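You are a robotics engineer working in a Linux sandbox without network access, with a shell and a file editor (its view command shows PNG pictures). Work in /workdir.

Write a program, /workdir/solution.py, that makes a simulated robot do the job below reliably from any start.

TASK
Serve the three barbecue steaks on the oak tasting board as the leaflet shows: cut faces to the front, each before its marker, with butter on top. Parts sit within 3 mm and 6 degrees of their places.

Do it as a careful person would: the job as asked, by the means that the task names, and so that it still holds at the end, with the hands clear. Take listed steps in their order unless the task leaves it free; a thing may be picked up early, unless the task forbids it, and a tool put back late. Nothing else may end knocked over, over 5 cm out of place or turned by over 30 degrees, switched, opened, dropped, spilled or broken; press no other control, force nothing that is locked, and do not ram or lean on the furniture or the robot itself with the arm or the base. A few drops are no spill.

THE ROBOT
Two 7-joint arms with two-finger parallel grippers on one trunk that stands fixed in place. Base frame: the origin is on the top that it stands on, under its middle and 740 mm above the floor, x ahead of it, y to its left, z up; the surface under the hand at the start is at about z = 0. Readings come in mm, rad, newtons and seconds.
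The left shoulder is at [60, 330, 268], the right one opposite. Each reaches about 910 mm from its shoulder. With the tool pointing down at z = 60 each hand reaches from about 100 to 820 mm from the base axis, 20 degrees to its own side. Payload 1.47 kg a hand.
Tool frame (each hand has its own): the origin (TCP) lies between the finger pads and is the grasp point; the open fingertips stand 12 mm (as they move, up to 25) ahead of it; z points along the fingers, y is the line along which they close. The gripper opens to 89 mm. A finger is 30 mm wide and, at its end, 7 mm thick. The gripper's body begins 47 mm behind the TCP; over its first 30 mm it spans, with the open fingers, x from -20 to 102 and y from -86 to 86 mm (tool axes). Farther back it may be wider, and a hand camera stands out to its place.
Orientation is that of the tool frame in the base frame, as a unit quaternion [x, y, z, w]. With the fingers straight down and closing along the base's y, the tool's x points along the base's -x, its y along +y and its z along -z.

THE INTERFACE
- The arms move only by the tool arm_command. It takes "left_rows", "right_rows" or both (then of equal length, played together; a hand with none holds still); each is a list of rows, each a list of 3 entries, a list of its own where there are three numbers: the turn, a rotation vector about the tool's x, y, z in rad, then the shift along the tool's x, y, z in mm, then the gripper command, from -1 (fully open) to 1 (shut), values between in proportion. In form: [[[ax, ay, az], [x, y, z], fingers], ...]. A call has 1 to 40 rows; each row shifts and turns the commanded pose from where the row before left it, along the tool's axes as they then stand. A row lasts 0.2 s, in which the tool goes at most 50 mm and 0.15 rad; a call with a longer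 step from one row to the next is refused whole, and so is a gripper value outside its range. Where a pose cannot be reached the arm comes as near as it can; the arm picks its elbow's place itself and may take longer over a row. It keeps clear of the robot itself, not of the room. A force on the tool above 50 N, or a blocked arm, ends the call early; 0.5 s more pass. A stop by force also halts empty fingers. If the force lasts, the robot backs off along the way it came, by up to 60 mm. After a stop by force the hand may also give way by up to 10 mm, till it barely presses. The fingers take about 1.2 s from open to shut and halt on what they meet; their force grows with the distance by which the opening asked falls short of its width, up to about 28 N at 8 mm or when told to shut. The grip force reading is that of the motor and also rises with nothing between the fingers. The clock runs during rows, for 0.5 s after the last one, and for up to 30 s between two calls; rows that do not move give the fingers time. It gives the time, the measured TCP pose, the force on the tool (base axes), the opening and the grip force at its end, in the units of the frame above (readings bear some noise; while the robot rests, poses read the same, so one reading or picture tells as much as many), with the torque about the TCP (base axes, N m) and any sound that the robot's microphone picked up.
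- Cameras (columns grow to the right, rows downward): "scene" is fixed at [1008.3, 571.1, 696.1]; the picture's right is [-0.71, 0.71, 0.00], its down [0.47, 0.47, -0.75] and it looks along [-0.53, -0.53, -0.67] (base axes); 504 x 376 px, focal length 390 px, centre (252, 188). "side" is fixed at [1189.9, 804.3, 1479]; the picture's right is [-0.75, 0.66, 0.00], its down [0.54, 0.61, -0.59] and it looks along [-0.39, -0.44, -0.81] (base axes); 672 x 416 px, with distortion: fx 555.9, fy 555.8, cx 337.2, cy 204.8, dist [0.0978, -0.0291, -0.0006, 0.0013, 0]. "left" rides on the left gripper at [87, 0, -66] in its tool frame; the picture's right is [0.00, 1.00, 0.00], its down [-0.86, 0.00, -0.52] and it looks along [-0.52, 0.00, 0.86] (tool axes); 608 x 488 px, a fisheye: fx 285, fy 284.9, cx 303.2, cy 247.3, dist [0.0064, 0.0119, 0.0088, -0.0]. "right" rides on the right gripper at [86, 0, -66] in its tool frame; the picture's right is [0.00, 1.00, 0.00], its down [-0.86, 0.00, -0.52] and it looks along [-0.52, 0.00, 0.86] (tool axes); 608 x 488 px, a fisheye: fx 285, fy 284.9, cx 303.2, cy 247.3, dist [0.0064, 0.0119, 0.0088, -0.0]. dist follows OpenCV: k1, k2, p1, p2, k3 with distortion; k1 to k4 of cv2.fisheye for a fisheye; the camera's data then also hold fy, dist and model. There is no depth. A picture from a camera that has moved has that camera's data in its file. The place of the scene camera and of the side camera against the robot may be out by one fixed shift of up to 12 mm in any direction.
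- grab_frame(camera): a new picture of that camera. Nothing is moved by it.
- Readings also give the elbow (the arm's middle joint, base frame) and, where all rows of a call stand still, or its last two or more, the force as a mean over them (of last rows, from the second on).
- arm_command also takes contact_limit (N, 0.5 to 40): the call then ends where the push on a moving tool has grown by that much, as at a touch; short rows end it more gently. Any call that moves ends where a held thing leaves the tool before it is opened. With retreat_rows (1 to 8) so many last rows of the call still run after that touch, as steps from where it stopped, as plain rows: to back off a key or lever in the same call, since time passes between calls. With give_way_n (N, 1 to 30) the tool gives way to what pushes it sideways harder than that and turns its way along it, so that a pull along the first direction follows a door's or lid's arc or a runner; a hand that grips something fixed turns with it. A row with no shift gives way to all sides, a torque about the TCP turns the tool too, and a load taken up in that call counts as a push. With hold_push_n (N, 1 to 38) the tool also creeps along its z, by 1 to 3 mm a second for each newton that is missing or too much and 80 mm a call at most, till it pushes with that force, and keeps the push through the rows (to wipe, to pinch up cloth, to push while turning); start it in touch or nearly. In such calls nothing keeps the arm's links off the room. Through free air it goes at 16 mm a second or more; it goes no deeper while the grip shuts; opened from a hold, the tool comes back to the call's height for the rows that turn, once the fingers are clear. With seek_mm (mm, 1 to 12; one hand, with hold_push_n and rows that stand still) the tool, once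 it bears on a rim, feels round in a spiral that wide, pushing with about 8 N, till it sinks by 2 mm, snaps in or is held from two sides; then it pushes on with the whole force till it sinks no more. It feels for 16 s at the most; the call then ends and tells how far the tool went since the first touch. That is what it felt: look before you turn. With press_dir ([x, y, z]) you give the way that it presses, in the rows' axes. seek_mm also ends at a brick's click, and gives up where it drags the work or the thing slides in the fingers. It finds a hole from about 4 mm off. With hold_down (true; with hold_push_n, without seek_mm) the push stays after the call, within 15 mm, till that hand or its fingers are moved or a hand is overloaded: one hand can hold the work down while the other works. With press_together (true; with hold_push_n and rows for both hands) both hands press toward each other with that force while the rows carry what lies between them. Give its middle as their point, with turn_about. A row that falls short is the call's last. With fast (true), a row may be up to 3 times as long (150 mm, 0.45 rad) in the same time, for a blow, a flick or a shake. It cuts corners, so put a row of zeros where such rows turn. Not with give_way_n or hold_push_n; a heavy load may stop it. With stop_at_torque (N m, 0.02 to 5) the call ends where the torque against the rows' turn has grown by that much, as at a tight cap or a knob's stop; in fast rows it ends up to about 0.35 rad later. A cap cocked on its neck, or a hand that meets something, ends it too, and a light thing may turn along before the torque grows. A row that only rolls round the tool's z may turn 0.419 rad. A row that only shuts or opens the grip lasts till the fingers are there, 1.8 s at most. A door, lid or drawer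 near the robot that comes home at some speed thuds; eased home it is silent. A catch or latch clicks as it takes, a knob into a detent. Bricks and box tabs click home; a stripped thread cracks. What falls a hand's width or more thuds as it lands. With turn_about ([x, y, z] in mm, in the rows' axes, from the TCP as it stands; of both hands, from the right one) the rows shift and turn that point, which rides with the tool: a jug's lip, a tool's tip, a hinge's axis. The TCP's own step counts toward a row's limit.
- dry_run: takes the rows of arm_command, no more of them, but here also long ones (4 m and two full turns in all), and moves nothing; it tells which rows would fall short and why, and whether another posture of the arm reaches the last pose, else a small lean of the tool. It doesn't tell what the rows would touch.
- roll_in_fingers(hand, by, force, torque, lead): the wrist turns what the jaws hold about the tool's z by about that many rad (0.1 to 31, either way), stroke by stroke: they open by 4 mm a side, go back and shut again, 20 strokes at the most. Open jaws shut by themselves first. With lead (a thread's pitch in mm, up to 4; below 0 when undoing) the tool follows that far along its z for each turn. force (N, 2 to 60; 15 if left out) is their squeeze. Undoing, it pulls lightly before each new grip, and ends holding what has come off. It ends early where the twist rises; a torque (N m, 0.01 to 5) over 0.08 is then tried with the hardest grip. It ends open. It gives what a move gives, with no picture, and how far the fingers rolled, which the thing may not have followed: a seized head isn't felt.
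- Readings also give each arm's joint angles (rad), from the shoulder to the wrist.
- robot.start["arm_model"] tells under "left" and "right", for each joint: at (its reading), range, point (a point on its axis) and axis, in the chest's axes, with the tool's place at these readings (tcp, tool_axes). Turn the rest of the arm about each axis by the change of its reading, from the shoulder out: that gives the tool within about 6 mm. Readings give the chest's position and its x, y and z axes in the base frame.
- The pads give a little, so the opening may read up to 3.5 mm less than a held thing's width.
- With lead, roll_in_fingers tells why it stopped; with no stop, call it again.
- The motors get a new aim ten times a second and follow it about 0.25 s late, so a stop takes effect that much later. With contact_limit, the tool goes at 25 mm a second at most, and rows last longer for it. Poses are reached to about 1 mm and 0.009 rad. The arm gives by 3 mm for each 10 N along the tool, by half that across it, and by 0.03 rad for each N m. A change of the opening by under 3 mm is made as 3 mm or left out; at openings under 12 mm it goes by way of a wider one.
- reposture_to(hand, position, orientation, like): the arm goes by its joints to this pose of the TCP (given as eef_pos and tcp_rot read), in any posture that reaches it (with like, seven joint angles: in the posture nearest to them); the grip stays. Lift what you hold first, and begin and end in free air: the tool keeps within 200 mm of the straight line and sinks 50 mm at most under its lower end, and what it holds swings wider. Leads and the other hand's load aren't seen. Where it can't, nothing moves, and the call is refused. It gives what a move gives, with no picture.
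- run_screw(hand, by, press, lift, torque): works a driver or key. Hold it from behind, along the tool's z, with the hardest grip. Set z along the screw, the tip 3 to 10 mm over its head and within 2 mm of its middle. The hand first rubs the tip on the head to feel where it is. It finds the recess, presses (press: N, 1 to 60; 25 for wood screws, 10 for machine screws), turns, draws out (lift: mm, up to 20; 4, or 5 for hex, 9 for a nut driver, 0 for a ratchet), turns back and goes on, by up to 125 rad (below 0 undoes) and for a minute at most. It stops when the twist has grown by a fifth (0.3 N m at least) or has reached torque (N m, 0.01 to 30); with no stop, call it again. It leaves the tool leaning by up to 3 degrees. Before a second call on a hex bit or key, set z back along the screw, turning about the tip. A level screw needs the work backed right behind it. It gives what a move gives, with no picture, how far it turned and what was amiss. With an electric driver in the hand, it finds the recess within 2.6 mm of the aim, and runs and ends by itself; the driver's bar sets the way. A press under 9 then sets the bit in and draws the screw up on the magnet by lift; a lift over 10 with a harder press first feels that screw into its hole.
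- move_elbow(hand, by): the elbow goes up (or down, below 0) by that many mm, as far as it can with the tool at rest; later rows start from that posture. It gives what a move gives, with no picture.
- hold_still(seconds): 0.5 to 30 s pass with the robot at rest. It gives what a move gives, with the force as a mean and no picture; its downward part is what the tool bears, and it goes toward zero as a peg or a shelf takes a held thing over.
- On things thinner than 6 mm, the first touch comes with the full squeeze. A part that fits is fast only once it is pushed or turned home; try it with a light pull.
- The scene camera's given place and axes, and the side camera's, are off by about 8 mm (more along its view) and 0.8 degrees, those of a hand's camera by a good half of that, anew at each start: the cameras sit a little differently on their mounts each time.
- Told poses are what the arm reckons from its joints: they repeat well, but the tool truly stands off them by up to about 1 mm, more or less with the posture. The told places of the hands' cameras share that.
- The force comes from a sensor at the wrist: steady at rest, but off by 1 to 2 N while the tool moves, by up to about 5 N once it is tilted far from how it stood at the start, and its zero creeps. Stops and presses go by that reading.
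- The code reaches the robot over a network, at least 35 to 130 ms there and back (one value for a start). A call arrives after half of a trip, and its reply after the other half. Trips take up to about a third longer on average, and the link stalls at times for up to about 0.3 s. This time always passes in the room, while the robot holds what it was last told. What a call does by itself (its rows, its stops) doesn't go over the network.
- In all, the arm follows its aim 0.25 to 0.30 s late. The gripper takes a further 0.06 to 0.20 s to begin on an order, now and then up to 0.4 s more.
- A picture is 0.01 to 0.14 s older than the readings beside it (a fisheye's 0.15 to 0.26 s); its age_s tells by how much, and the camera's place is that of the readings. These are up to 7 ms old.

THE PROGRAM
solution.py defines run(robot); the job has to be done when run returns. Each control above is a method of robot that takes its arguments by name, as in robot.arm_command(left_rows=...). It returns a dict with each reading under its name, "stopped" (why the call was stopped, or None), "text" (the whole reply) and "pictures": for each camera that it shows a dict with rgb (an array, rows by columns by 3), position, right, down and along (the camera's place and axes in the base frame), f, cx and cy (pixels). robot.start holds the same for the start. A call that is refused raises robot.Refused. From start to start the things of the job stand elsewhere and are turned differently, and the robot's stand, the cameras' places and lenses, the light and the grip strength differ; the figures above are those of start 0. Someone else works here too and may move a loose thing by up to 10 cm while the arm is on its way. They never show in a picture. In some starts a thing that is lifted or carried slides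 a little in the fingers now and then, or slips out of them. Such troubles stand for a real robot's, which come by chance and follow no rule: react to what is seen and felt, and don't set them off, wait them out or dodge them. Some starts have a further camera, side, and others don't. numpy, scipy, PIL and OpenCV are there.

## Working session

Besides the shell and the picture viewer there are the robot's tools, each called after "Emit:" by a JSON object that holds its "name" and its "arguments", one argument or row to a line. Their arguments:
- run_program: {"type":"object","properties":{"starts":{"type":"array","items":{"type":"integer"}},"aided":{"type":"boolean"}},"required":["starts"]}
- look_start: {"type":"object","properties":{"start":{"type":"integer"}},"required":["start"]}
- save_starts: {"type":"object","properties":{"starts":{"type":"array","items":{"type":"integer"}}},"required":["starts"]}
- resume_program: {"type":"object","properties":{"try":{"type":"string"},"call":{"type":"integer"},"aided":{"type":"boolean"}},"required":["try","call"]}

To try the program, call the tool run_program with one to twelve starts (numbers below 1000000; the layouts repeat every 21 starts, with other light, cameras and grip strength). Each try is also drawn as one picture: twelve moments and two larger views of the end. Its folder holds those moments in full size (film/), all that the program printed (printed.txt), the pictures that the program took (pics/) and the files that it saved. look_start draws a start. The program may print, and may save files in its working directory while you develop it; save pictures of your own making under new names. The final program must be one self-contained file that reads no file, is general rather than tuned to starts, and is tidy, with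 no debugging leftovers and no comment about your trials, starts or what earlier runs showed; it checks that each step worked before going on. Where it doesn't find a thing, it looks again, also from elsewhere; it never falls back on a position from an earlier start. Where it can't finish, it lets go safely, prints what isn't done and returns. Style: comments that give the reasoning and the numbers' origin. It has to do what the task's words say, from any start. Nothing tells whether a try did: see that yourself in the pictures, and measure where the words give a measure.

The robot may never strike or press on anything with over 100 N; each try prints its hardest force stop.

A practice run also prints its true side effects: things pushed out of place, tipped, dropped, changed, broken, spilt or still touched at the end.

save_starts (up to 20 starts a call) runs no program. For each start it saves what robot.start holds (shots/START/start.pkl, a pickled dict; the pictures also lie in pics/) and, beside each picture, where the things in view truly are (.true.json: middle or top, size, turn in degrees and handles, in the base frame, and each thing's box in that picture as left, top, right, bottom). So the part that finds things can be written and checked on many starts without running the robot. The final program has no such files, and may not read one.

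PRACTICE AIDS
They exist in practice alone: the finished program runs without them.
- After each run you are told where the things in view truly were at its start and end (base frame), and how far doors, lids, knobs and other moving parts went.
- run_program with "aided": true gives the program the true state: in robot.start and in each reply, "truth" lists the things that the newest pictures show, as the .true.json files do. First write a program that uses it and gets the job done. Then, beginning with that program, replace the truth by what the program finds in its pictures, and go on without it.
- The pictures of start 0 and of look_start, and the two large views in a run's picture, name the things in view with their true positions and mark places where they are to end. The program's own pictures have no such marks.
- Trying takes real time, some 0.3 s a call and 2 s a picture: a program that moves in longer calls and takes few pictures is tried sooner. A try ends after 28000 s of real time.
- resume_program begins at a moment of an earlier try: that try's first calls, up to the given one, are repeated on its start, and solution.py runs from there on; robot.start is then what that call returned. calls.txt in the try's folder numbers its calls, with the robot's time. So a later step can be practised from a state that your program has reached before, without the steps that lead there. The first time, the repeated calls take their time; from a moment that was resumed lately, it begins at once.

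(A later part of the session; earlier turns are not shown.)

```bash
cd /workdir; wc -l src/*.py; ls runs | tail -5; cat build.py
```

```text
   83 src/a_base.py
   70 src/a_colours.py
  237 src/b_shapes.py
  230 src/c_vision.py
  160 src/d_arm.py
  193 src/e_search.py
  149 src/f_plan.py
  320 src/g_job.py
 1442 total
010_start17
010_start18
010_start19
010_start20
011_start0
"""build.py dev|final: joins src/*.py into solution.py; final drops the log(...) statements."""
import sys,glob,ast
src=''.join(open(f).read() for f in sorted(glob.glob('/workdir/src/*.py')))
if sys.argv[1]=='dev': src+=open('/workdir/devtail.py').read()
else:
    drop=set()
    for n in ast.walk(ast.parse(src)):
        if isinstance(n,ast.Expr) and isinstance(n.value,ast.Call) and getattr(n.value.func,'id','')=='log': drop|=set(range(n.lineno,n.end_lineno+1))
    src=''.join(l for i,l in enumerate(src.splitlines(True),1) if i not in drop and not l.rstrip().endswith('# dev'))
compile(src,'solution.py','exec'); open('/workdir/solution.py','w').write(src); print(len(src.splitlines()),'lines')
```

```bash
cd /workdir; cat src/a_base.py src/a_colours.py src/b_shapes.py
```

```text
"""Serve three steaks on the oak tasting board as its leaflet shows.

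Lengths are in mm, forces in N. A pose is a 4 x 4 matrix, in the base frame unless said otherwise.
"""
import itertools
from functools import lru_cache
from math import atan2, ceil, cos, degrees, pi, radians, sin

import cv2
import numpy as np
from numpy.linalg import inv, norm
from scipy.ndimage import binary_opening, gaussian_filter, gaussian_filter1d, label, maximum_filter
from scipy.optimize import least_squares
from scipy.spatial import ConvexHull
from scipy.spatial.distance import cdist
from scipy.spatial.transform import Rotation


class Trouble(Exception):
    """A step did not work out; the text says how."""


# ---------------------------------------------------------------- poses

X, Y, Z = np.eye(3)


def shift(x=0.0, y=0.0, z=0.0):
    pose = np.eye(4)
    pose[:3, 3] = x, y, z
    return pose


def turn(vector):
    pose = np.eye(4)
    pose[:3, :3] = cv2.Rodrigues(np.array(vector, float))[0]
    return pose


def about(axis, angle):
    """A turn by an angle in degrees."""
    return turn(np.asarray(axis) * radians(angle))


def turn_of(pose):
    return Rotation.from_matrix(pose[:3, :3]).as_rotvec()


def moved(pose, points):
    return np.asarray(points) @ pose[:3, :3].T + pose[:3, 3]


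def gap(a, b):
    """Distance and angle in degrees between two poses."""
    cosine = (np.sum(a[:3, :3] * b[:3, :3]) - 1) / 2
    return norm(a[:3, 3] - b[:3, 3]), degrees(np.arccos(np.clip(cosine, -1, 1)))


def between(a, b, share):
    step = inv(a) @ b
    return a @ shift(*step[:3, 3] * share) @ turn(turn_of(step) * share)


def swing(a, b):
    """The smallest turn, as a rotation vector, that takes direction a to direction b."""
    axis = np.cross(a, b)
    return axis * atan2(norm(axis), a @ b) / max(norm(axis), 1e-9)


def lean(pose):
    """Degrees between a pose's z axis and the vertical."""
    return degrees(np.arccos(np.clip(pose[2, 2], -1, 1)))


def wrapped(angle):
    return (angle + pi) % (2 * pi) - pi


def unit(vectors):
    return vectors / np.maximum(norm(vectors, axis=-1, keepdims=True), 1e-9)


DOWN = np.diag([-1.0, 1.0, -1.0, 1.0])  # fingers down, closing along y, camera looking along +x


# ---------------------------------------------------------------- colours

# How each material looks to a hand camera that is balanced to show the table as (150, 150, 150): its
# spread in tone, then colours along the line from its shaded side to its lit or glossy one.
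PALETTE = {
    "unknown": (0.30, (30, 25, 20), (120, 90, 70), (230, 220, 210)),
    "floor": (0.04, (85, 66, 40), (135, 112, 78), (165, 150, 125)),
    "table": (0.025, (97, 89, 78), (151, 152, 152), (185, 189, 195)),
    "hand": (0.06, (20, 18, 14), (38, 35, 30), (60, 58, 55)),
    "oak": (0.04, (113, 80, 50), (192, 149, 104), (200, 167, 135)),
    "pine": (0.03, (129, 109, 81), (198, 177, 142), (229, 211, 182)),
    "tray": (0.025, (160, 156, 148), (212, 214, 210), (250, 255, 255)),
    "paper": (0.04, (160, 156, 152), (205, 205, 205), (245, 245, 250)),
    "cloth": (0.07, (90, 30, 26), (150, 55, 55), (180, 90, 90)),
    "iron": (0.055, (12, 11, 9), (31, 31, 34), (54, 56, 63)),
    "crust": (0.075, (80, 42, 30), (101, 66, 54), (122, 104, 102)),
    "rare": (0.04, (130, 44, 41), (142, 57, 54), (142, 75, 68)),
    "medium": (0.03, (169, 101, 89), (184, 117, 105), (192, 133, 122)),
    "well": (0.025, (125, 100, 80), (140, 116, 97), (150, 128, 112)),
    "butter": (0.04, (150, 135, 73), (228, 228, 155), (232, 243, 195)),
    "red": (0.08, (95, 26, 18), (135, 50, 40), (185, 105, 95)),
    "pink": (0.04, (105, 58, 46), (138, 80, 70), (225, 152, 162)),
    "brown": (0.04, (57, 39, 22), (90, 70, 50), (136, 114, 100)),
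    "green": (0.06, (58, 70, 54), (76, 96, 82), (100, 135, 132)),
    "barbecue": (0.06, (71, 32, 23), (78, 44, 36), (170, 168, 178)),
    "white": (0.035, (139, 120, 90), (185, 175, 160), (255, 255, 255)),
    "chili": (0.04, (165, 100, 66), (208, 121, 70), (222, 134, 78)),
    "orange": (0.06, (145, 66, 30), (165, 98, 68), (210, 160, 135)),
    "cream": (0.025, (190, 172, 152), (225, 217, 198), (245, 244, 232)),
    "sauce": (0.055, (62, 35, 27), (59, 47, 44), (115, 113, 114)),
    "label": (0.07, (26, 46, 40), (41, 61, 54), (60, 88, 86)),
    "teal": (0.06, (36, 58, 52), (50, 88, 86), (75, 125, 130)),
    "walnut": (0.055, (54, 39, 30), (64, 53, 48), (90, 84, 82)),
    "bristle": (0.10, (103, 22, 13), (124, 35, 30), (160, 58, 55)),
    "handle": (0.035, (110, 86, 54), (140, 115, 78), (190, 165, 125)),
}
COLOUR = {name: index for index, name in enumerate(PALETTE)}
TONE_LOW, TONE_STEP, TONE_COUNT = map(np.array, ([-3, -0.9, -1.3], [0.125, 0.04, 0.04], [32, 64, 46]))
SHADE = np.array([-1, 0.1, -0.17])  # what shadow does to a tone: only the room's warm light is left


def tone(rgb):
    """Brightness, redness and blueness on log scales, so that a colour cast is the same shift for all."""
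    return np.log((np.asarray(rgb, np.float32) + 6) / 156) @ np.float32([[1 / 3, 1, 0], [1 / 3, -1, -1], [1 / 3, 0, 1]])


def tone_cell(tones):
    cells = np.clip((tones - TONE_LOW) / TONE_STEP + 0.5, 0, TONE_COUNT - 1).astype(int)
    return np.ravel_multi_index(np.moveaxis(cells, -1, 0), TONE_COUNT)


def likelihoods():
    """For each material and cell of tone, the log of how likely the material is to look so."""
    table = []
    for spread, *colours in PALETTE.values():
        a, b, c = tone(colours)
        line = np.vstack([np.linspace(a, b, 12), np.linspace(b, c, 12)])
        often = np.r_[np.linspace(0.5, 1.5, 12), np.linspace(1.5, 0.5, 12)] / len(line)
        counts = sum(np.bincount(tone_cell(line + depth * SHADE), share * often, TONE_COUNT.prod())
                     for depth, share in ((0, 0.62), (0.35, 0.2), (0.7, 0.12), (1.1, 0.06))).reshape(TONE_COUNT)
        width = np.array([min(0.12 + spread, 0.5), spread, spread]) / TONE_STEP
        table.append((0.85 * gaussian_filter(counts, width) + 0.15 * gaussian_filter(counts, 2 * width)).ravel())
    # Highlights, prints and blurred borders let any material look like anything now and then.
    return np.log(np.float32(table) + 0.1 * table[0] + 1e-6, dtype=np.float32)


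LIKELY = likelihoods()
TYPICAL = tone([colours[2] for colours in PALETTE.values()])


# ---------------------------------------------------------------- shapes

class Solid:
    """A convex piece of one colour. A patch is only colour on another piece and has no outline to trust."""

    def __init__(self, colour, *outlines, patch=False):
        self.colour, self.patch = COLOUR[colour], patch
        points = np.vstack(outlines)
        hull = ConvexHull(points)
        self.corners = points[hull.vertices]
        self.middle = (self.corners.min(0) + self.corners.max(0)) / 2
        self.radius = norm(self.corners - self.middle, axis=1).max()
        self.planes, plane_of = np.unique(hull.equations.round(5), axis=0, return_inverse=True)
        pairs = [(plane_of[i], plane_of[j], np.delete(hull.simplices[i], k))
                 for i, others in enumerate(hull.neighbors) for k, j in enumerate(others)
                 if plane_of[i] < plane_of[j]]
        self.sides = np.array([pair[:2] for pair in pairs])
        self.edges = points[np.array([pair[2] for pair in pairs])]
        self.triangles = points[hull.simplices]

    def outside(self, points):
        """About how far points lie outside; negative within."""
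        return (points @ self.planes[:, :3].T + self.planes[:, 3]).max(-1)

    def entry(self, eye, rays):
        """How far along each unit ray the piece begins; infinite for a miss."""
        slope = rays @ self.planes[:, :3].T
        crossing = -(self.planes[:, :3] @ eye + self.planes[:, 3]) / np.where(slope == 0, 1e-12, slope)
        near = np.where(slope < 0, crossing, -np.inf).max(1)
        far = np.where(slope >= 0, crossing, np.inf).min(1)
        return np.where((near < far) & (near > 0), near, np.inf)

    def outline(self, eye):
        """The edges between the faces that the eye sees and those that it does not."""
        seen = self.planes[:, :3] @ eye + self.planes[:, 3] > 0
        return self.edges[seen[self.sides[:, 0]] != seen[self.sides[:, 1]]]

    def creases(self, eye, up):
        """The sharp edges that the eye sees between a top and a wall, and for each the way down the wall."""
        normals = self.planes[self.sides, :3]
        seen = np.sum(normals * unit(eye - self.edges[:, :1]), axis=2).min(1) > 0.15
        rise = (normals[:, 0] - normals[:, 1]) @ up
        sharp = seen & (np.sum(normals[:, 0] * normals[:, 1], axis=1) < 0.3) & (abs(rise) > 0.6)
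        return self.edges[sharp], ((normals[:, 1] - normals[:, 0]) * np.sign(rise)[:, None])[sharp]

    def skin(self, spacing):
        """Points spread evenly over the surface."""
        a, b, c = self.triangles.transpose(1, 0, 2)
        area = np.cumsum(norm(np.cross(b - a, c - a), axis=1) / 2)
        count = ceil(area[-1] / spacing ** 2)
        pick = np.searchsorted(area, (np.arange(count) + 0.5) / count * area[-1])
        u, v = (np.arange(count) * np.array([[0.7549], [0.5698]]) + 0.5) % 1  # a low-discrepancy sequence
        u, v = np.where(u + v > 1, [1 - u, 1 - v], [u, v])
        return a[pick] + u[:, None] * (b - a)[pick] + v[:, None] * (c - a)[pick]


def circle(diameter, z, x=0, y=0):
    angles = np.arange(32) * pi / 16
    return np.c_[x + diameter / 2 * np.cos(angles), y + diameter / 2 * np.sin(angles), np.full(32, z)]


def oblong(width, length, z, radius=0, x=0, y=0):
    """A rectangle with rounded corners, anticlockwise."""
    arc = np.linspace(0, pi / 2, 5 if radius else 1)
    return np.array([[x + sx * (width / 2 - radius) + radius * cos(a + k * pi / 2),
                      y + sy * (length / 2 - radius) + radius * sin(a + k * pi / 2), z]
                     for k, (sx, sy) in enumerate([(1, 1), (-1, 1), (-1, -1), (1, -1)]) for a in arc])


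def block(colour, xs, ys, zs, **options):
    return Solid(colour, list(itertools.product(xs, ys, zs)), **options)


def turned(colour, *rings, **options):
    """A round piece from (z, diameter) pairs."""
    return Solid(colour, *[circle(diameter, z) for z, diameter in rings], **options)


def plate(colour, thickness, *levels):
    """A flat upright piece from (z, width) pairs."""
    return Solid(colour, *[oblong(width, thickness, z) for z, width in levels])


# Every shape has its origin in the middle of its foot, z up and its front toward -y. The sizes were
# measured by fitting these models to close pictures from the hand cameras.

def dish():
    return [Solid("iron", oblong(52.4, 86.2, 0, 4.5), oblong(56.1, 89.9, 1.2, 5.8), oblong(57.7, 91.5, 3.9, 5.8),
                  oblong(57.7, 91.5, 17.4, 5.8), oblong(56.6, 90.4, 17.9, 5.3))]


def steak(core):
    def section(y, width, top, slant=0):
        side = width / 2
        half = [(side - 6, 0), (side - 1.8, 1.8), (side, 6), (side, top - 6), (side - 1.8, top - 1.8), (side - 6, top)]
        return np.array([[sign * x, y + slant * z, z] for x, z in half for sign in (1, -1)])

    face = section(-36.2, 43.6, 28.2, 0.73)
    inner = face.mean(0) + (face - face.mean(0)) * 0.72
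    return [Solid("crust", face, section(15, 43.6, 28.2), section(28.8, 37.4, 27.4), section(34.4, 27, 25.7),
                  section(36.2, 19, 22.8)),
            Solid(core, inner, inner - 0.2 * Y, patch=True)]


def butter():
    return [turned("butter", (0, 23.7), (12, 23.7))]


def marker(colour):
    return [plate(colour, 3.9, (36.5, 23.6), (39.6, 42.5), (42.6, 45.6), (60.8, 45.6), (63, 43.6), (64, 39.2)),
            plate(colour, 3.9, (0, 19.8), (3, 23.6), (37, 23.6))]


def dip(cup, filling):
    return [turned(cup, (9.5, 36), (12.5, 43.8), (32, 43.8)), turned(cup, (0, 32.5), (1.8, 36), (9.5, 36)),
            turned(filling, (32, 36), (32.2, 36), patch=True)]


def bottle():
    return [Solid("sauce", oblong(47, 23, 0, 6), oblong(53, 29, 1.4, 8), oblong(55.4, 31.3, 4.7, 9),
                  oblong(55.4, 31.3, 90.4, 9), circle(20, 113.5)),
            turned("sauce", (113.5, 20), (120.6, 20)), turned("teal", (120.6, 25.6), (138, 25.6)),
            block("label", (-21, 21), (-15.8, 15.8), (22, 82), patch=True),
            block("orange", (-21, 21), (-15.9, 15.9), (40, 62), patch=True)]


def mill():
    return [turned("walnut", (0, 37), (2.5, 41.8), (16.5, 41.8), (49, 32.9)),
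            turned("walnut", (49, 32.9), (74, 39.8), (77, 26)),
            turned("walnut", (77, 26), (84, 38.4), (98.4, 38.4), (105.6, 23)), turned("walnut", (105.6, 7), (113.3, 7))]


def brush():
    return [turned("bristle", (97, 14.7), (114, 22), (125.5, 22.3), (129, 16.8)), turned("white", (83, 14.7), (97, 14.7)),
            turned("handle", (0, 8.5), (1.8, 11.8), (83, 11.8))]


def gripper(opening):
    """The hand in its tool frame: pads first, then links and body, last what its own camera never sees."""
    tip, inner = fingertip(opening), opening / 2
    pads, links = [], []
    for side in (1, -1):
        pads += [block("hand", (-15.5, 15.5), (side * inner, side * (inner + 7.5)), (tip - 9, tip)),
                 block("hand", (-15.5, 15.5), (side * inner, side * (inner + 14)), (tip - 46, tip - 8))]
        corners = [(inner, tip - 40), (inner + 18, tip - 38), (inner + 44, tip - 66), (inner + 44, tip - 80),
                   (40, -100), (0, -60), (inner, tip - 52)]
        links.append(Solid("hand", [(x, side * y, z) for x in (-17, 17) for y, z in corners]))
    body = Solid("hand", oblong(42, 104, -48), oblong(76, 104, -85), oblong(76, 90, -140))
    stalk = Solid("hand", oblong(30, 24, -85, x=85), oblong(30, 24, -145, x=25))
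    return pads + links + [body, stalk, block("hand", (73, 113), (-20, 20), (-96, -56)),
                           block("hand", (-54, 0), (-25, 25), (-115, -72)), turned("hand", (-300, 100), (-140, 100))]


def fingertip(opening):
    """How far the fingertips stand ahead of the tool's origin."""
    return np.sqrt(55 ** 2 - (opening / 2 - 9) ** 2) - 30


BOARD_TOP = 22
COLUMNS = (-122, -42, 38)
# Rims of the board's pockets, as they lie in its top; the front of the board is toward -y.
RIMS = [rim for x in COLUMNS for rim in (oblong(59.6, 93.6, BOARD_TOP, 0, x, 12), oblong(25.3, 5.3, BOARD_TOP, 0, x, 86),
                                         circle(37.7, BOARD_TOP, x, -74))]
RIMS += [oblong(57.7, 33.6, BOARD_TOP, 0, 124, 72), circle(43.6, BOARD_TOP, 124, 0), circle(13.6, BOARD_TOP, 124, -68)]


class Shape:
    """Convex pieces in one frame, with points on their common surface."""

    def __init__(self, solids, rims=()):
        self.solids, self.rims = solids, rims
        self.bulk = [solid for solid in solids if not solid.patch]
        self.corners = np.vstack([solid.corners for solid in self.bulk])
        self.low, self.high = self.corners.min(0), self.corners.max(0)
        self.middle = (self.low + self.high) / 2
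        self.radius = norm(self.corners - self.middle, axis=1).max()
        self.spacing = max(2.5, self.radius / 7)
        self.skin, self.normals, self.colours = self.sample(self.spacing)

    def sample(self, spacing):
        """Points on the surface with their normals and colours."""
        points = [solid.skin(spacing) for solid in self.bulk]
        normals = np.vstack([solid.planes[(p @ solid.planes[:, :3].T + solid.planes[:, 3]).argmax(1), :3]
                             for solid, p in zip(self.bulk, points)])
        colours = np.repeat([solid.colour for solid in self.bulk], [len(p) for p in points])
        points = np.vstack(points)
        for solid in self.solids:
            if solid.patch:
                colours[solid.outside(points) < 0.3] = solid.colour
        bare = self.outside(points + 0.2 * normals) > 0
        return points[bare], normals[bare], colours[bare]

    def outside(self, points):
        return np.min([solid.outside(points) for solid in self.bulk], axis=0)


class Thing:
    """A rigid thing and where it is believed to be."""

    def __init__(self, name, shape, pose=None):
        self.name, self.shape, self.pose = name, shape, pose

    @property
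    def centre(self):
        return moved(self.pose, self.shape.middle)

    def outside(self, points):
        return self.shape.outside(moved(inv(self.pose), points))


@lru_cache(maxsize=None)
def hand_shape(opening, seen=False):
    return Shape(gripper(opening)[:7 if seen else None])


def slab(colour, outline, low, high):
    """A thing that is known only by its outline from above."""
    levels = [np.c_[outline[:, :2], np.full(len(outline), z)] for z in (low, high)]
    return Thing(colour, Shape([Solid(colour, *levels)]), np.eye(4))


def board():
    return [block("oak", (-165, 165), (-105, 105), (0, BOARD_TOP))]


def pine_tray():
    return [block("pine", (-119.4, 119.4), (-149.5, 149.5), (0, 8.8)), block("pine", (-110, 110), (103.3, 126.7), (8.8, 25))]


def white_tray():
    return [block("tray", (-119.4, 119.4), (-149.5, 149.5), (0, 8.8)), block("tray", (64, 96), (89, 121), (8.8, 35))]


def leaflet():
    return [Solid("paper", oblong(420, 2, 0), oblong(420, 2, 283, y=147))]
```

```bash
cd /workdir; cat src/c_vision.py src/d_arm.py
```

```text
# ---------------------------------------------------------------- pictures

COARSE = 3  # pictures are searched at a third of their resolution


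class View:
    """A picture from a hand's fisheye camera, with the tool's pose at that moment."""

    def __init__(self, picture, arm):
        self.rgb = np.asarray(picture["rgb"], np.uint8)
        self.size = np.array(self.rgb.shape[1::-1])
        self.focal = np.array([picture["f"], picture.get("fy", picture["f"])])
        self.centre = np.array([picture["cx"], picture["cy"]])
        self.dist = picture["dist"]
        self.arm, self.tool = arm, arm.pose
        self.hand = Thing("hand", hand_shape(round(arm.opening), seen=True), arm.pose)
        self.coarse = cv2.blur(self.rgb, (COARSE, COARSE))[1::COARSE, 1::COARSE]

    @property
    def eye(self):
        return self.tool @ self.arm.mount

    def bend(self, angle):
        square, (k1, k2, k3, k4) = angle * angle, self.dist
        return 1 + square * (k1 + square * (k2 + square * (k3 + square * k4)))

    def pixels(self, local):
        off_axis = np.hypot(local[..., 0], local[..., 1]) + 1e-9
        angle = np.arctan2(off_axis, local[..., 2])
        return local[..., :2] * (angle * self.bend(angle) / off_axis)[..., None] * self.focal + self.centre

    def project(self, points):
        return self.pixels(moved(inv(self.eye), points))

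    def inside(self, pixels):
        """Which pixels lie within the lens's circle and above the gripper's body, which fills the lowest rows."""
        return ((pixels > 5) & (pixels < self.size - [6, 68])).all(-1) & (norm(pixels - self.centre, axis=-1) < 1.05 * self.focal[0])

    def cell(self, pixels):
        """The index of the coarse cell for each pixel."""
        column, row = np.moveaxis((np.clip(pixels, 0, self.size - 3) + 0.5).astype(int) // COARSE, -1, 0)
        return row * self.coarse.shape[1] + column

    def balance(self, things):
        """Finds the picture's colour cast as the commonest misfit of the large surfaces."""
        points = np.mgrid[150:710:12, -700:700:12, 0:1].reshape(3, -1).T
        points = points[self.inside(self.project(points))]
        _, _, colours = first_hits(self.eye[:3, 3], points, [self.hand] + things)
        large = np.isin(colours, [COLOUR[name] for name in ("table", "oak", "pine", "tray")])
        misfit = tone(self.coarse.reshape(-1, 3)[self.cell(self.project(points[large]))]) - TYPICAL[colours[large]]
        scaled = misfit / [0.3, 0.04, 0.04]
        near = np.exp(-0.5 * cdist(scaled[::8], scaled, "sqeuclidean"))
        # The table is grey and everything else here is warmer, so bluer misfits get the benefit of doubt.
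        best = (near.sum(1) * np.exp(3 * (misfit[::8, 2] - misfit[::8, 1]))).argmax()
        self.cast = near[best] @ misfit / near[best].sum()
        self.codes = self.encode(self.coarse).ravel()

    def encode(self, rgb):
        """Cells of balanced tone. Red is the first channel to overflow, which must not turn white into cyan."""
        tones = tone(rgb) - self.cast
        full = rgb[..., 0] > 248
        tones[full] = np.clip(tones[full], [-9, 0, -9], [9, 9, 0])
        return tone_cell(tones)

    def expect(self, things):
        """Sets, for each coarse cell, how far off the known things are and how well they explain it."""
        pixels = np.stack(np.meshgrid(*[np.arange(1, n, COARSE) for n in self.size]), -1).reshape(-1, 2)
        bent = norm((pixels - self.centre) / self.focal, axis=1) + 1e-9
        angle = bent / self.bend(bent / self.bend(bent))
        local = np.c_[(pixels - self.centre) / self.focal * (np.sin(angle) / bent)[:, None], np.cos(angle)]
        self.depth, _, colours = first_hits(self.eye[:3, 3], moved(self.eye, local), [self.hand] + things)
        # The leaflet shows pictures of the very things that are looked for, and the cloth has their red.
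        self.depth[~self.inside(pixels) | np.isin(colours, [COLOUR["paper"], COLOUR["cloth"]])] = 0
        self.background = np.logaddexp(LIKELY[colours, self.codes], LIKELY[COLOUR["unknown"], self.codes] - 1)


def first_hits(eye, points, things):
    """For the ray through each point: how far it goes, and the thing (by index) and colour that it meets."""
    rays = unit(points - eye)
    nearest, who, colour = np.full(len(rays), np.inf), np.full(len(rays), -1), np.full(len(rays), COLOUR["floor"])

    def passing(centre, radius, among):
        along = rays[among] @ (centre - eye)
        return among[(norm(centre - eye) ** 2 - along ** 2 < radius ** 2) & (along > -radius)]

    for index, thing in enumerate(things):
        near = passing(thing.centre, thing.shape.radius, np.arange(len(rays)))
        for solid in thing.shape.solids if len(near) else ():
            close = passing(moved(thing.pose, solid.middle), solid.radius, near)
            if len(close):
                distance = solid.entry((eye - thing.pose[:3, 3]) @ thing.pose[:3, :3], rays[close] @ thing.pose[:3, :3])
                first = distance < nearest[close]
                nearest[close[first]], who[close[first]], colour[close[first]] = distance[first], index, solid.colour
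    return nearest, who, colour


def paint(shape, poses, views):
    """For each pose: how much better than the background the shape explains its pixels, and their number."""
    merit, area = np.zeros((2, len(poses)))
    for view in views:
        local = inv(view.eye) @ poses
        turns = local[:, :3, :3].transpose(0, 2, 1)
        points = shape.skin @ turns + local[:, None, :3, 3]
        facing = -np.sum(points * (shape.normals @ turns), axis=2)
        pose, point = np.nonzero(facing > 0)
        distance, cells = norm(points[pose, point], axis=1), view.cell(view.pixels(points[pose, point]))
        size = facing[pose, point] / distance ** 3 * (distance < view.depth[cells] + 8) * (shape.spacing * view.focal[0]) ** 2
        odds = np.clip(LIKELY[shape.colours[point], view.codes[cells]] - view.background[cells], -3, 3)
        merit += np.bincount(pose, size * odds, len(poses))
        area += np.bincount(pose, size, len(poses))
    return merit, area


class Edges:
    """Points about 3 pixels apart on the edges that a thing should show in a view."""

    def __init__(self, thing, view, others):
        self.view, eye, shape = view, view.eye[:3, 3], thing.shape
        local_eye = moved(inv(thing.pose), eye)
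        if shape.rims:
            # Of a board, only the edges of its top face: those at its foot are blurred by shadows.
            loops = [oblong(*np.ptp(shape.corners, axis=0)[:2], BOARD_TOP)] + [rim[::-1] for rim in shape.rims]
            lines = np.vstack([np.stack([loop, np.roll(loop, -1, 0)], 1) for loop in loops])
            pieces = [(lines, np.cross(lines[:, 1] - lines[:, 0], Z), True)]
        else:
            pieces = [(*solid.creases(local_eye, thing.pose[2, :3]), True) for solid in shape.bulk]
            for solid in shape.bulk:
                lines = solid.outline(local_eye)
                pieces.append((lines, lines[:, 0] - solid.middle, False))
        lines, outward = (np.vstack([piece[k] for piece in pieces]) for k in (0, 1))
        crease = np.repeat([piece[2] for piece in pieces], [len(piece[0]) for piece in pieces])
        across = np.cross(lines[:, 1] - lines[:, 0], lines[:, 0] - local_eye)
        lengths = norm(across, axis=1) / norm(lines.mean(1) - local_eye, axis=1) ** 2 * view.focal[0]
        ends = np.cumsum(np.r_[0, lengths])
        stations = np.arange(1.5, ends[-1], max(3, ends[-1] / 500))
        line = np.searchsorted(ends, stations) - 1
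        share = ((stations - ends[line]) / lengths[line])[:, None]
        points = moved(thing.pose, lines[line, 0] * (1 - share) + lines[line, 1] * share)
        normals = unit(across * np.sign((across * outward).sum(1))[:, None])[line] @ thing.pose[:3, :3].T
        pixels = view.project(points)
        steps = view.project(points + normals) - pixels
        scale = norm(steps, axis=1)  # pixels for each mm
        scene = [thing, view.hand] + [other for other in others if other is not thing]
        margin = normals * (1.5 / scale)[:, None]
        depth, who, colour = first_hits(eye, np.vstack([points - margin, points + margin]), scene)
        (owner, behind), (inner, outer) = np.split(who, 2), np.split(colour, 2)
        foremost = np.minimum(*np.split(depth, 2)) > norm(points - eye, axis=1) - 6 - 8 / scale
        keep = view.inside(pixels) & (owner == 0) & (behind != 1) & foremost & ((inner != outer) | crease[line])
        self.points, self.normals, self.pixels, self.scale = points[keep], normals[keep], pixels[keep], scale[keep]
        self.directions, self.inner, self.outer = unit(steps[keep]), inner[keep], outer[keep]
        self.hidden = np.sum(view.inside(pixels) & (owner > 1))

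    def search(self, reach):
        """Looks across each edge for the picture's own; sets where it is (mm outward) and how clear."""
        offsets = np.arange(-reach - 4, reach + 4.1, 0.5)
        along = self.directions[:, None, ::-1] * [1, -1]
        line = self.pixels[:, None] + offsets[:, None] * self.directions[:, None]
        profile = np.mean([cv2.remap(self.view.rgb, np.float32(line + side * along), None, cv2.INTER_CUBIC)
                           for side in (-1, 0, 1)], axis=0)
        slope = gaussian_filter1d(profile, 1.2, axis=1, order=1) * 2
        # A wall is darker than the top beside it; any other edge has the thing's colour on its inner side.
        crease = (self.inner == self.outer)[:, None]
        strength = np.where(crease, -slope.sum(2) / 1.73, norm(slope, axis=2))
        codes = self.view.encode(profile)
        own = np.tanh((LIKELY[self.inner[:, None], codes] - LIKELY[self.outer[:, None], codes]) / 3)
        own = gaussian_filter1d(own, 1.5, axis=1)
        fitting = np.where(crease, 1, np.clip(0.4 + np.roll(own, 5, 1) - np.roll(own, -5, 1), 0.05, 1))
        peak = (strength >= np.roll(strength, 1, 1)) & (strength > np.roll(strength, -1, 1)) & (abs(offsets) <= reach)
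        merit = peak * np.sqrt(np.maximum(strength, 0)) * fitting * np.exp(-0.5 * (offsets / reach) ** 2)
        best, rows = merit[:, 1:-1].argmax(1) + 1, np.arange(len(merit))
        a, b, c = (strength[rows, best + k] for k in (-1, 0, 1))
        self.found = (offsets[best] + 0.25 * np.clip((a - c) / np.minimum(a - 2 * b + c, -1e-6), -2, 2)) / self.scale
        self.weight = np.clip((b * peak[rows, best] - 3) / 10, 0, 1) * fitting[rows, best]


def fit(thing, views, others, slack, reaches=(6, 4, 2.5, 2), frame=None):
    """Moves a thing till its edges lie on those in the views; gives the share of them that do.

    slack is how far its pose may be out, along (mm) and about (degrees) the axes of frame.
    """
    frame = shift(*thing.centre) if frame is None else frame
    start, change = thing.pose, np.zeros(6)
    stiffness = np.diag(1 / np.r_[slack[:3], np.radians(slack[3:])] ** 2)
    share = 0
    for reach in reaches:
        edges = [Edges(thing, view, others) for view in views]
        hidden, edges = sum(e.hidden for e in edges), [e for e in edges if len(e.points)]
        if not edges:
            return 0
        for e in edges:
            e.search(reach)
        points, normals, scale, found, weight = (np.concatenate([getattr(e, name) for e in edges])
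                                                 for name in ("points", "normals", "scale", "found", "weight"))
        normals = normals @ frame[:3, :3]
        arms = moved(inv(frame), points) - change[:3]
        slopes = np.c_[normals, np.cross(arms, normals)] * scale[:, None]
        step = np.zeros(6)
        for width in (reach, reach / 2, reach / 4, reach / 4):
            miss = found * scale - slopes @ step
            trust = weight / (1 + (miss / width) ** 2)
            step = np.linalg.solve(slopes.T * trust @ slopes + stiffness,
                                   slopes.T * trust @ (found * scale) - stiffness @ change)
        change = np.r_[change[:3] + step[:3], turn_of(turn(step[3:]) @ turn(change[3:]))]
        thing.pose = frame @ shift(*change[:3]) @ turn(change[3:]) @ inv(frame) @ start
        share = np.sum(weight * np.exp(-miss ** 2)) / (len(miss) + hidden / 3 + 10)  # a glimpse proves little
    return share


def calibrate(arm, views, board, others):
    """Finds how a hand's camera sits from views of the board at several turns of the wrist."""
    seen = []
    for view in views:
        copy = Thing("board", board.shape, board.pose)
        share = fit(copy, [view], others, (8, 8, 6, 1, 1, 1), (12, 9, 6, 4, 3, 2, 2))
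        seen.append((view.tool, inv(view.eye) @ copy.pose, share))

    def misses(x):
        mount, pose = MOUNT @ shift(*x[:3]) @ turn(x[3:6]), board.pose @ shift(*x[6:9]) @ turn(x[9:])
        errors = [inv(pose) @ tool @ mount @ relative for tool, relative, _ in seen]
        # The joints place the tool within 0.4 mm; the board lies flat on the top, which is at z = 0.
        return np.concatenate([np.r_[e[:3, 3] / [0.4, 0.4, 0.4], turn_of(e) / 0.004] for e in errors]
                              + [[pose[2, 3] / 0.5], pose[2, :2] / 0.004, x[:3] / 10, x[3:6] / 0.02])

    result = least_squares(misses, np.zeros(12), x_scale="jac")
    x = result.x
    arm.mount = MOUNT @ shift(*x[:3]) @ turn(x[3:6])
    board.pose = board.pose @ shift(*x[6:9]) @ turn(x[9:])
    return min(share for _, _, share in seen) > 0.4 and abs(result.fun).max() < 6


# ---------------------------------------------------------------- the arms

OPEN = 89.0
# The camera on its stalk as the robot's description gives it; the survey finds how it really sits.
MOUNT = shift(86.6, 0, -66) @ about(Y, -31.2) @ about(Z, 90)


class Arm:
    """One arm with its gripper and camera."""

    def __init__(self, robot, side):
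        self.robot, self.side = robot, side
        self.sign = 1 if side == "left" else -1
        self.model = {key: np.array(value, float) for key, value in robot.start["arm_model"][side].items()}
        self.chest = shift(*robot.start["chest position"])
        self.chest[:3, :3] = np.transpose(robot.start["chest axes"])
        self.shoulder = moved(self.chest, self.model["point"][0])
        self.home = shift(400, 470 * self.sign, 320) @ turn(Z * (self.bearing([400, 470 * self.sign]) + pi)) @ DOWN
        self.mount = MOUNT
        self.asked = OPEN
        self.solved = {}
        self.note(robot.start)
        self.aim, self.readings = self.pose, 1

    def note(self, reply):
        self.pose = shift(*reply[self.side + "_eef_pos"])
        self.pose[:3, :3] = Rotation.from_quat(reply[self.side + "_tcp_rot"]).as_matrix()
        self.joints = np.array(reply[self.side + "_joint angles"])
        self.force = np.array(reply[self.side + "_wrist_force"])
        self.moment = np.array(reply[self.side + "_moment"])
        self.opening = reply[self.side + "_opening"]
        self.squeeze = reply[self.side + "_finger_force"]
        self.stopped = reply["stopped"]

    def track(self, reply):
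        """Rows add to the commanded pose, which is not told; it is estimated as a running mean of the readings,
        because the joints stick a few tenths of a mm off it at random."""
        self.note(reply)
        self.readings = 1 if self.stopped or gap(self.aim, self.pose)[0] > 3 else min(self.readings + 1, 5)
        self.aim = between(self.aim, self.pose, 1 / self.readings)

    def chain(self, joints):
        """The tool's pose, and a point and direction of each joint's axis."""
        frame, points, axes = self.chest, [], []
        for angle, point, axis in zip(joints - self.model["at"], self.model["point"], self.model["axis"]):
            points.append(moved(frame, point))
            axes.append(frame[:3, :3] @ axis)
            link = turn(axis * angle)
            link[:3, 3] = point - link[:3, :3] @ point
            frame = frame @ link
        tool = shift(*self.model["tcp"])
        tool[:3, :3] = self.model["tool_axes"].T
        return frame @ tool, np.array(points), np.array(axes)

    def posture(self, pose):
        """Joint angles for a pose with the elbow at its highest, or None where it is out of reach."""
        key = tuple(np.round(np.r_[pose[:3, 3] / 6, pose[:3, 2] * 50]))
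        if key not in self.solved:
            self.solved[key] = self.reach_for(pose[:3, 3], pose[:3, 2])
        if self.solved[key] is None:
            return None
        joints, tool, points = self.solved[key]
        roll = atan2(pose[:3, 0] @ tool[:3, 1], pose[:3, 0] @ tool[:3, 0])
        way = np.sign(self.model["axis"][6] @ self.model["tool_axes"][2])
        return np.r_[joints[:6], wrapped(roll * way)]

    def reach_for(self, place, direction):
        """Damped least squares on the five joints that set the tool's place and direction."""
        free = [0, 1, 3, 4, 5]
        joints = np.array([-self.sign * self.bearing(place), 0, 0, 2, 0, 1.2, 0])
        for _ in range(25):
            tool, points, axes = self.chain(joints)
            miss = np.r_[place - tool[:3, 3], 200 * (direction - tool[:3, 2])]
            if norm(miss) < 1:
                low, high = self.model["range"].T
                inside = np.all((joints > low + 0.15) & (joints < high - 0.15))
                # The arm is straight with its wrist 649 mm from the shoulder.
                return (joints, tool, points) if inside and norm(points[4] - self.shoulder) < 638 else None
            slope = np.c_[np.cross(axes, tool[:3, 3] - points), 200 * np.cross(axes, tool[:3, 2])][free]
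            step = np.linalg.solve(slope @ slope.T + 100 * np.eye(5), slope @ miss)
            joints[free] += step * min(1, 0.5 / norm(step))
        return None

    def reaches(self, pose):
        """Whether a pose is in easy reach: the last joint ends at 3.05 rad, and the other arm needs its room."""
        joints = self.posture(pose)
        return joints is not None and abs(joints[6]) < 2.8 and self.sign * pose[1, 3] > -290

    def bearing(self, place):
        return atan2(place[1] - self.shoulder[1], place[0] - self.shoulder[0])

    def path(self, start, end, roll, pace):
        """Poses of the rows from start to end, with the last joint turning by about roll."""
        tilts = [swing(-Z, pose[:3, 2]) for pose in (start, end)]
        level = [turn(-tilt) @ pose @ DOWN for tilt, pose in zip(tilts, (start, end))]
        yaws = [atan2(pose[1, 0], pose[0, 0]) for pose in level]
        expected = self.sign * roll + self.bearing(end[:3, 3]) - self.bearing(start[:3, 3])
        spin = expected + wrapped(yaws[1] - yaws[0] - expected)
        line, tip = end[:3, 3] - start[:3, 3], tilts[1] - tilts[0]
        full_rows = max(norm(line) / pace, np.hypot(abs(spin) + 0.4 * norm(tip), norm(tip)) / 0.14)
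        # Fast moves speed up and slow down over two rows, so that nothing is jerked in the fingers.
        count = ceil(full_rows) + 2 if pace > 5 else max(1, ceil(full_rows))
        speeds = np.minimum(np.minimum(np.arange(count) + 1, count - np.arange(count)), 3 if pace > 5 else 1)
        return [shift(*start[:3, 3] + s * line) @ turn(tilts[0] + s * tip) @ turn(Z * (yaws[0] + s * spin)) @ DOWN
                for s in np.cumsum(speeds) / speeds.sum()]

    def play(self, poses, **options):
        """Runs one row for each pose; False if the robot stopped on the way."""
        for first in range(0, len(poses), 40):
            part = poses[first:first + 40]
            steps = [inv(a) @ b for a, b in zip([self.aim] + part, part)]
            rows = [[turn_of(s).tolist(), s[:3, 3].tolist(), float(1 - 2 * self.asked / OPEN)] for s in steps]
            self.aim = part[-1]
            self.track(self.robot.arm_command(**{self.side + "_rows": rows}, **options))
            if self.stopped:
                return False
        return True

    def travel(self, *poses, pace=40):
        """Goes through free air, in straight lines from pose to pose."""
        rows, start, last = [], self.aim, self.joints[6]
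        for pose in poses:
            joints = self.posture(pose)
            if joints is None:
                raise Trouble(f"the {self.side} arm cannot reach {pose[:3, 3].round()}")
            if max(gap(start, pose)) > 0.05:
                rows += self.path(start, pose, joints[6] - last, pace)
            start, last = pose, joints[6]
        if not self.play(rows):
            raise Trouble(f"the {self.side} arm was stopped: {self.stopped}")

    def feel(self, way, force, step):
        """Goes a way in rows of so many mm and stops at a touch; True if there was none."""
        count = max(1, ceil(norm(way) / step))
        return self.play([shift(*way * k / count) @ self.aim for k in range(1, count + 1)], contact_limit=force)

    def trim(self, goal, point, within):
        """Nudges the tool till the readings put a point that rides on it over where it is at the goal."""
        for _ in range(5):
            miss = (moved(goal, point) - moved(self.pose, point)) * [1, 1, 0]
            if norm(miss) < within:
                break
            self.play([shift(*0.75 * miss) @ self.aim])

    def grip(self, width):
        self.asked = width
        self.play([self.aim] * 3)

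    def picture(self):
        # A fisheye picture is up to 0.26 s old, so the arm has to have rested that long.
        self.note(self.robot.hold_still(seconds=0.5))
        return View(self.robot.grab_frame(camera=self.side)["pictures"][self.side], self)

    def reposture(self, pose):
        quaternion = Rotation.from_matrix(pose[:3, :3]).as_quat()
        self.note(self.robot.reposture_to(hand=self.side, position=pose[:3, 3].tolist(),
                                          orientation=quaternion.tolist(), like=self.posture(pose).tolist()))
        self.aim, self.readings = self.pose, 1
```

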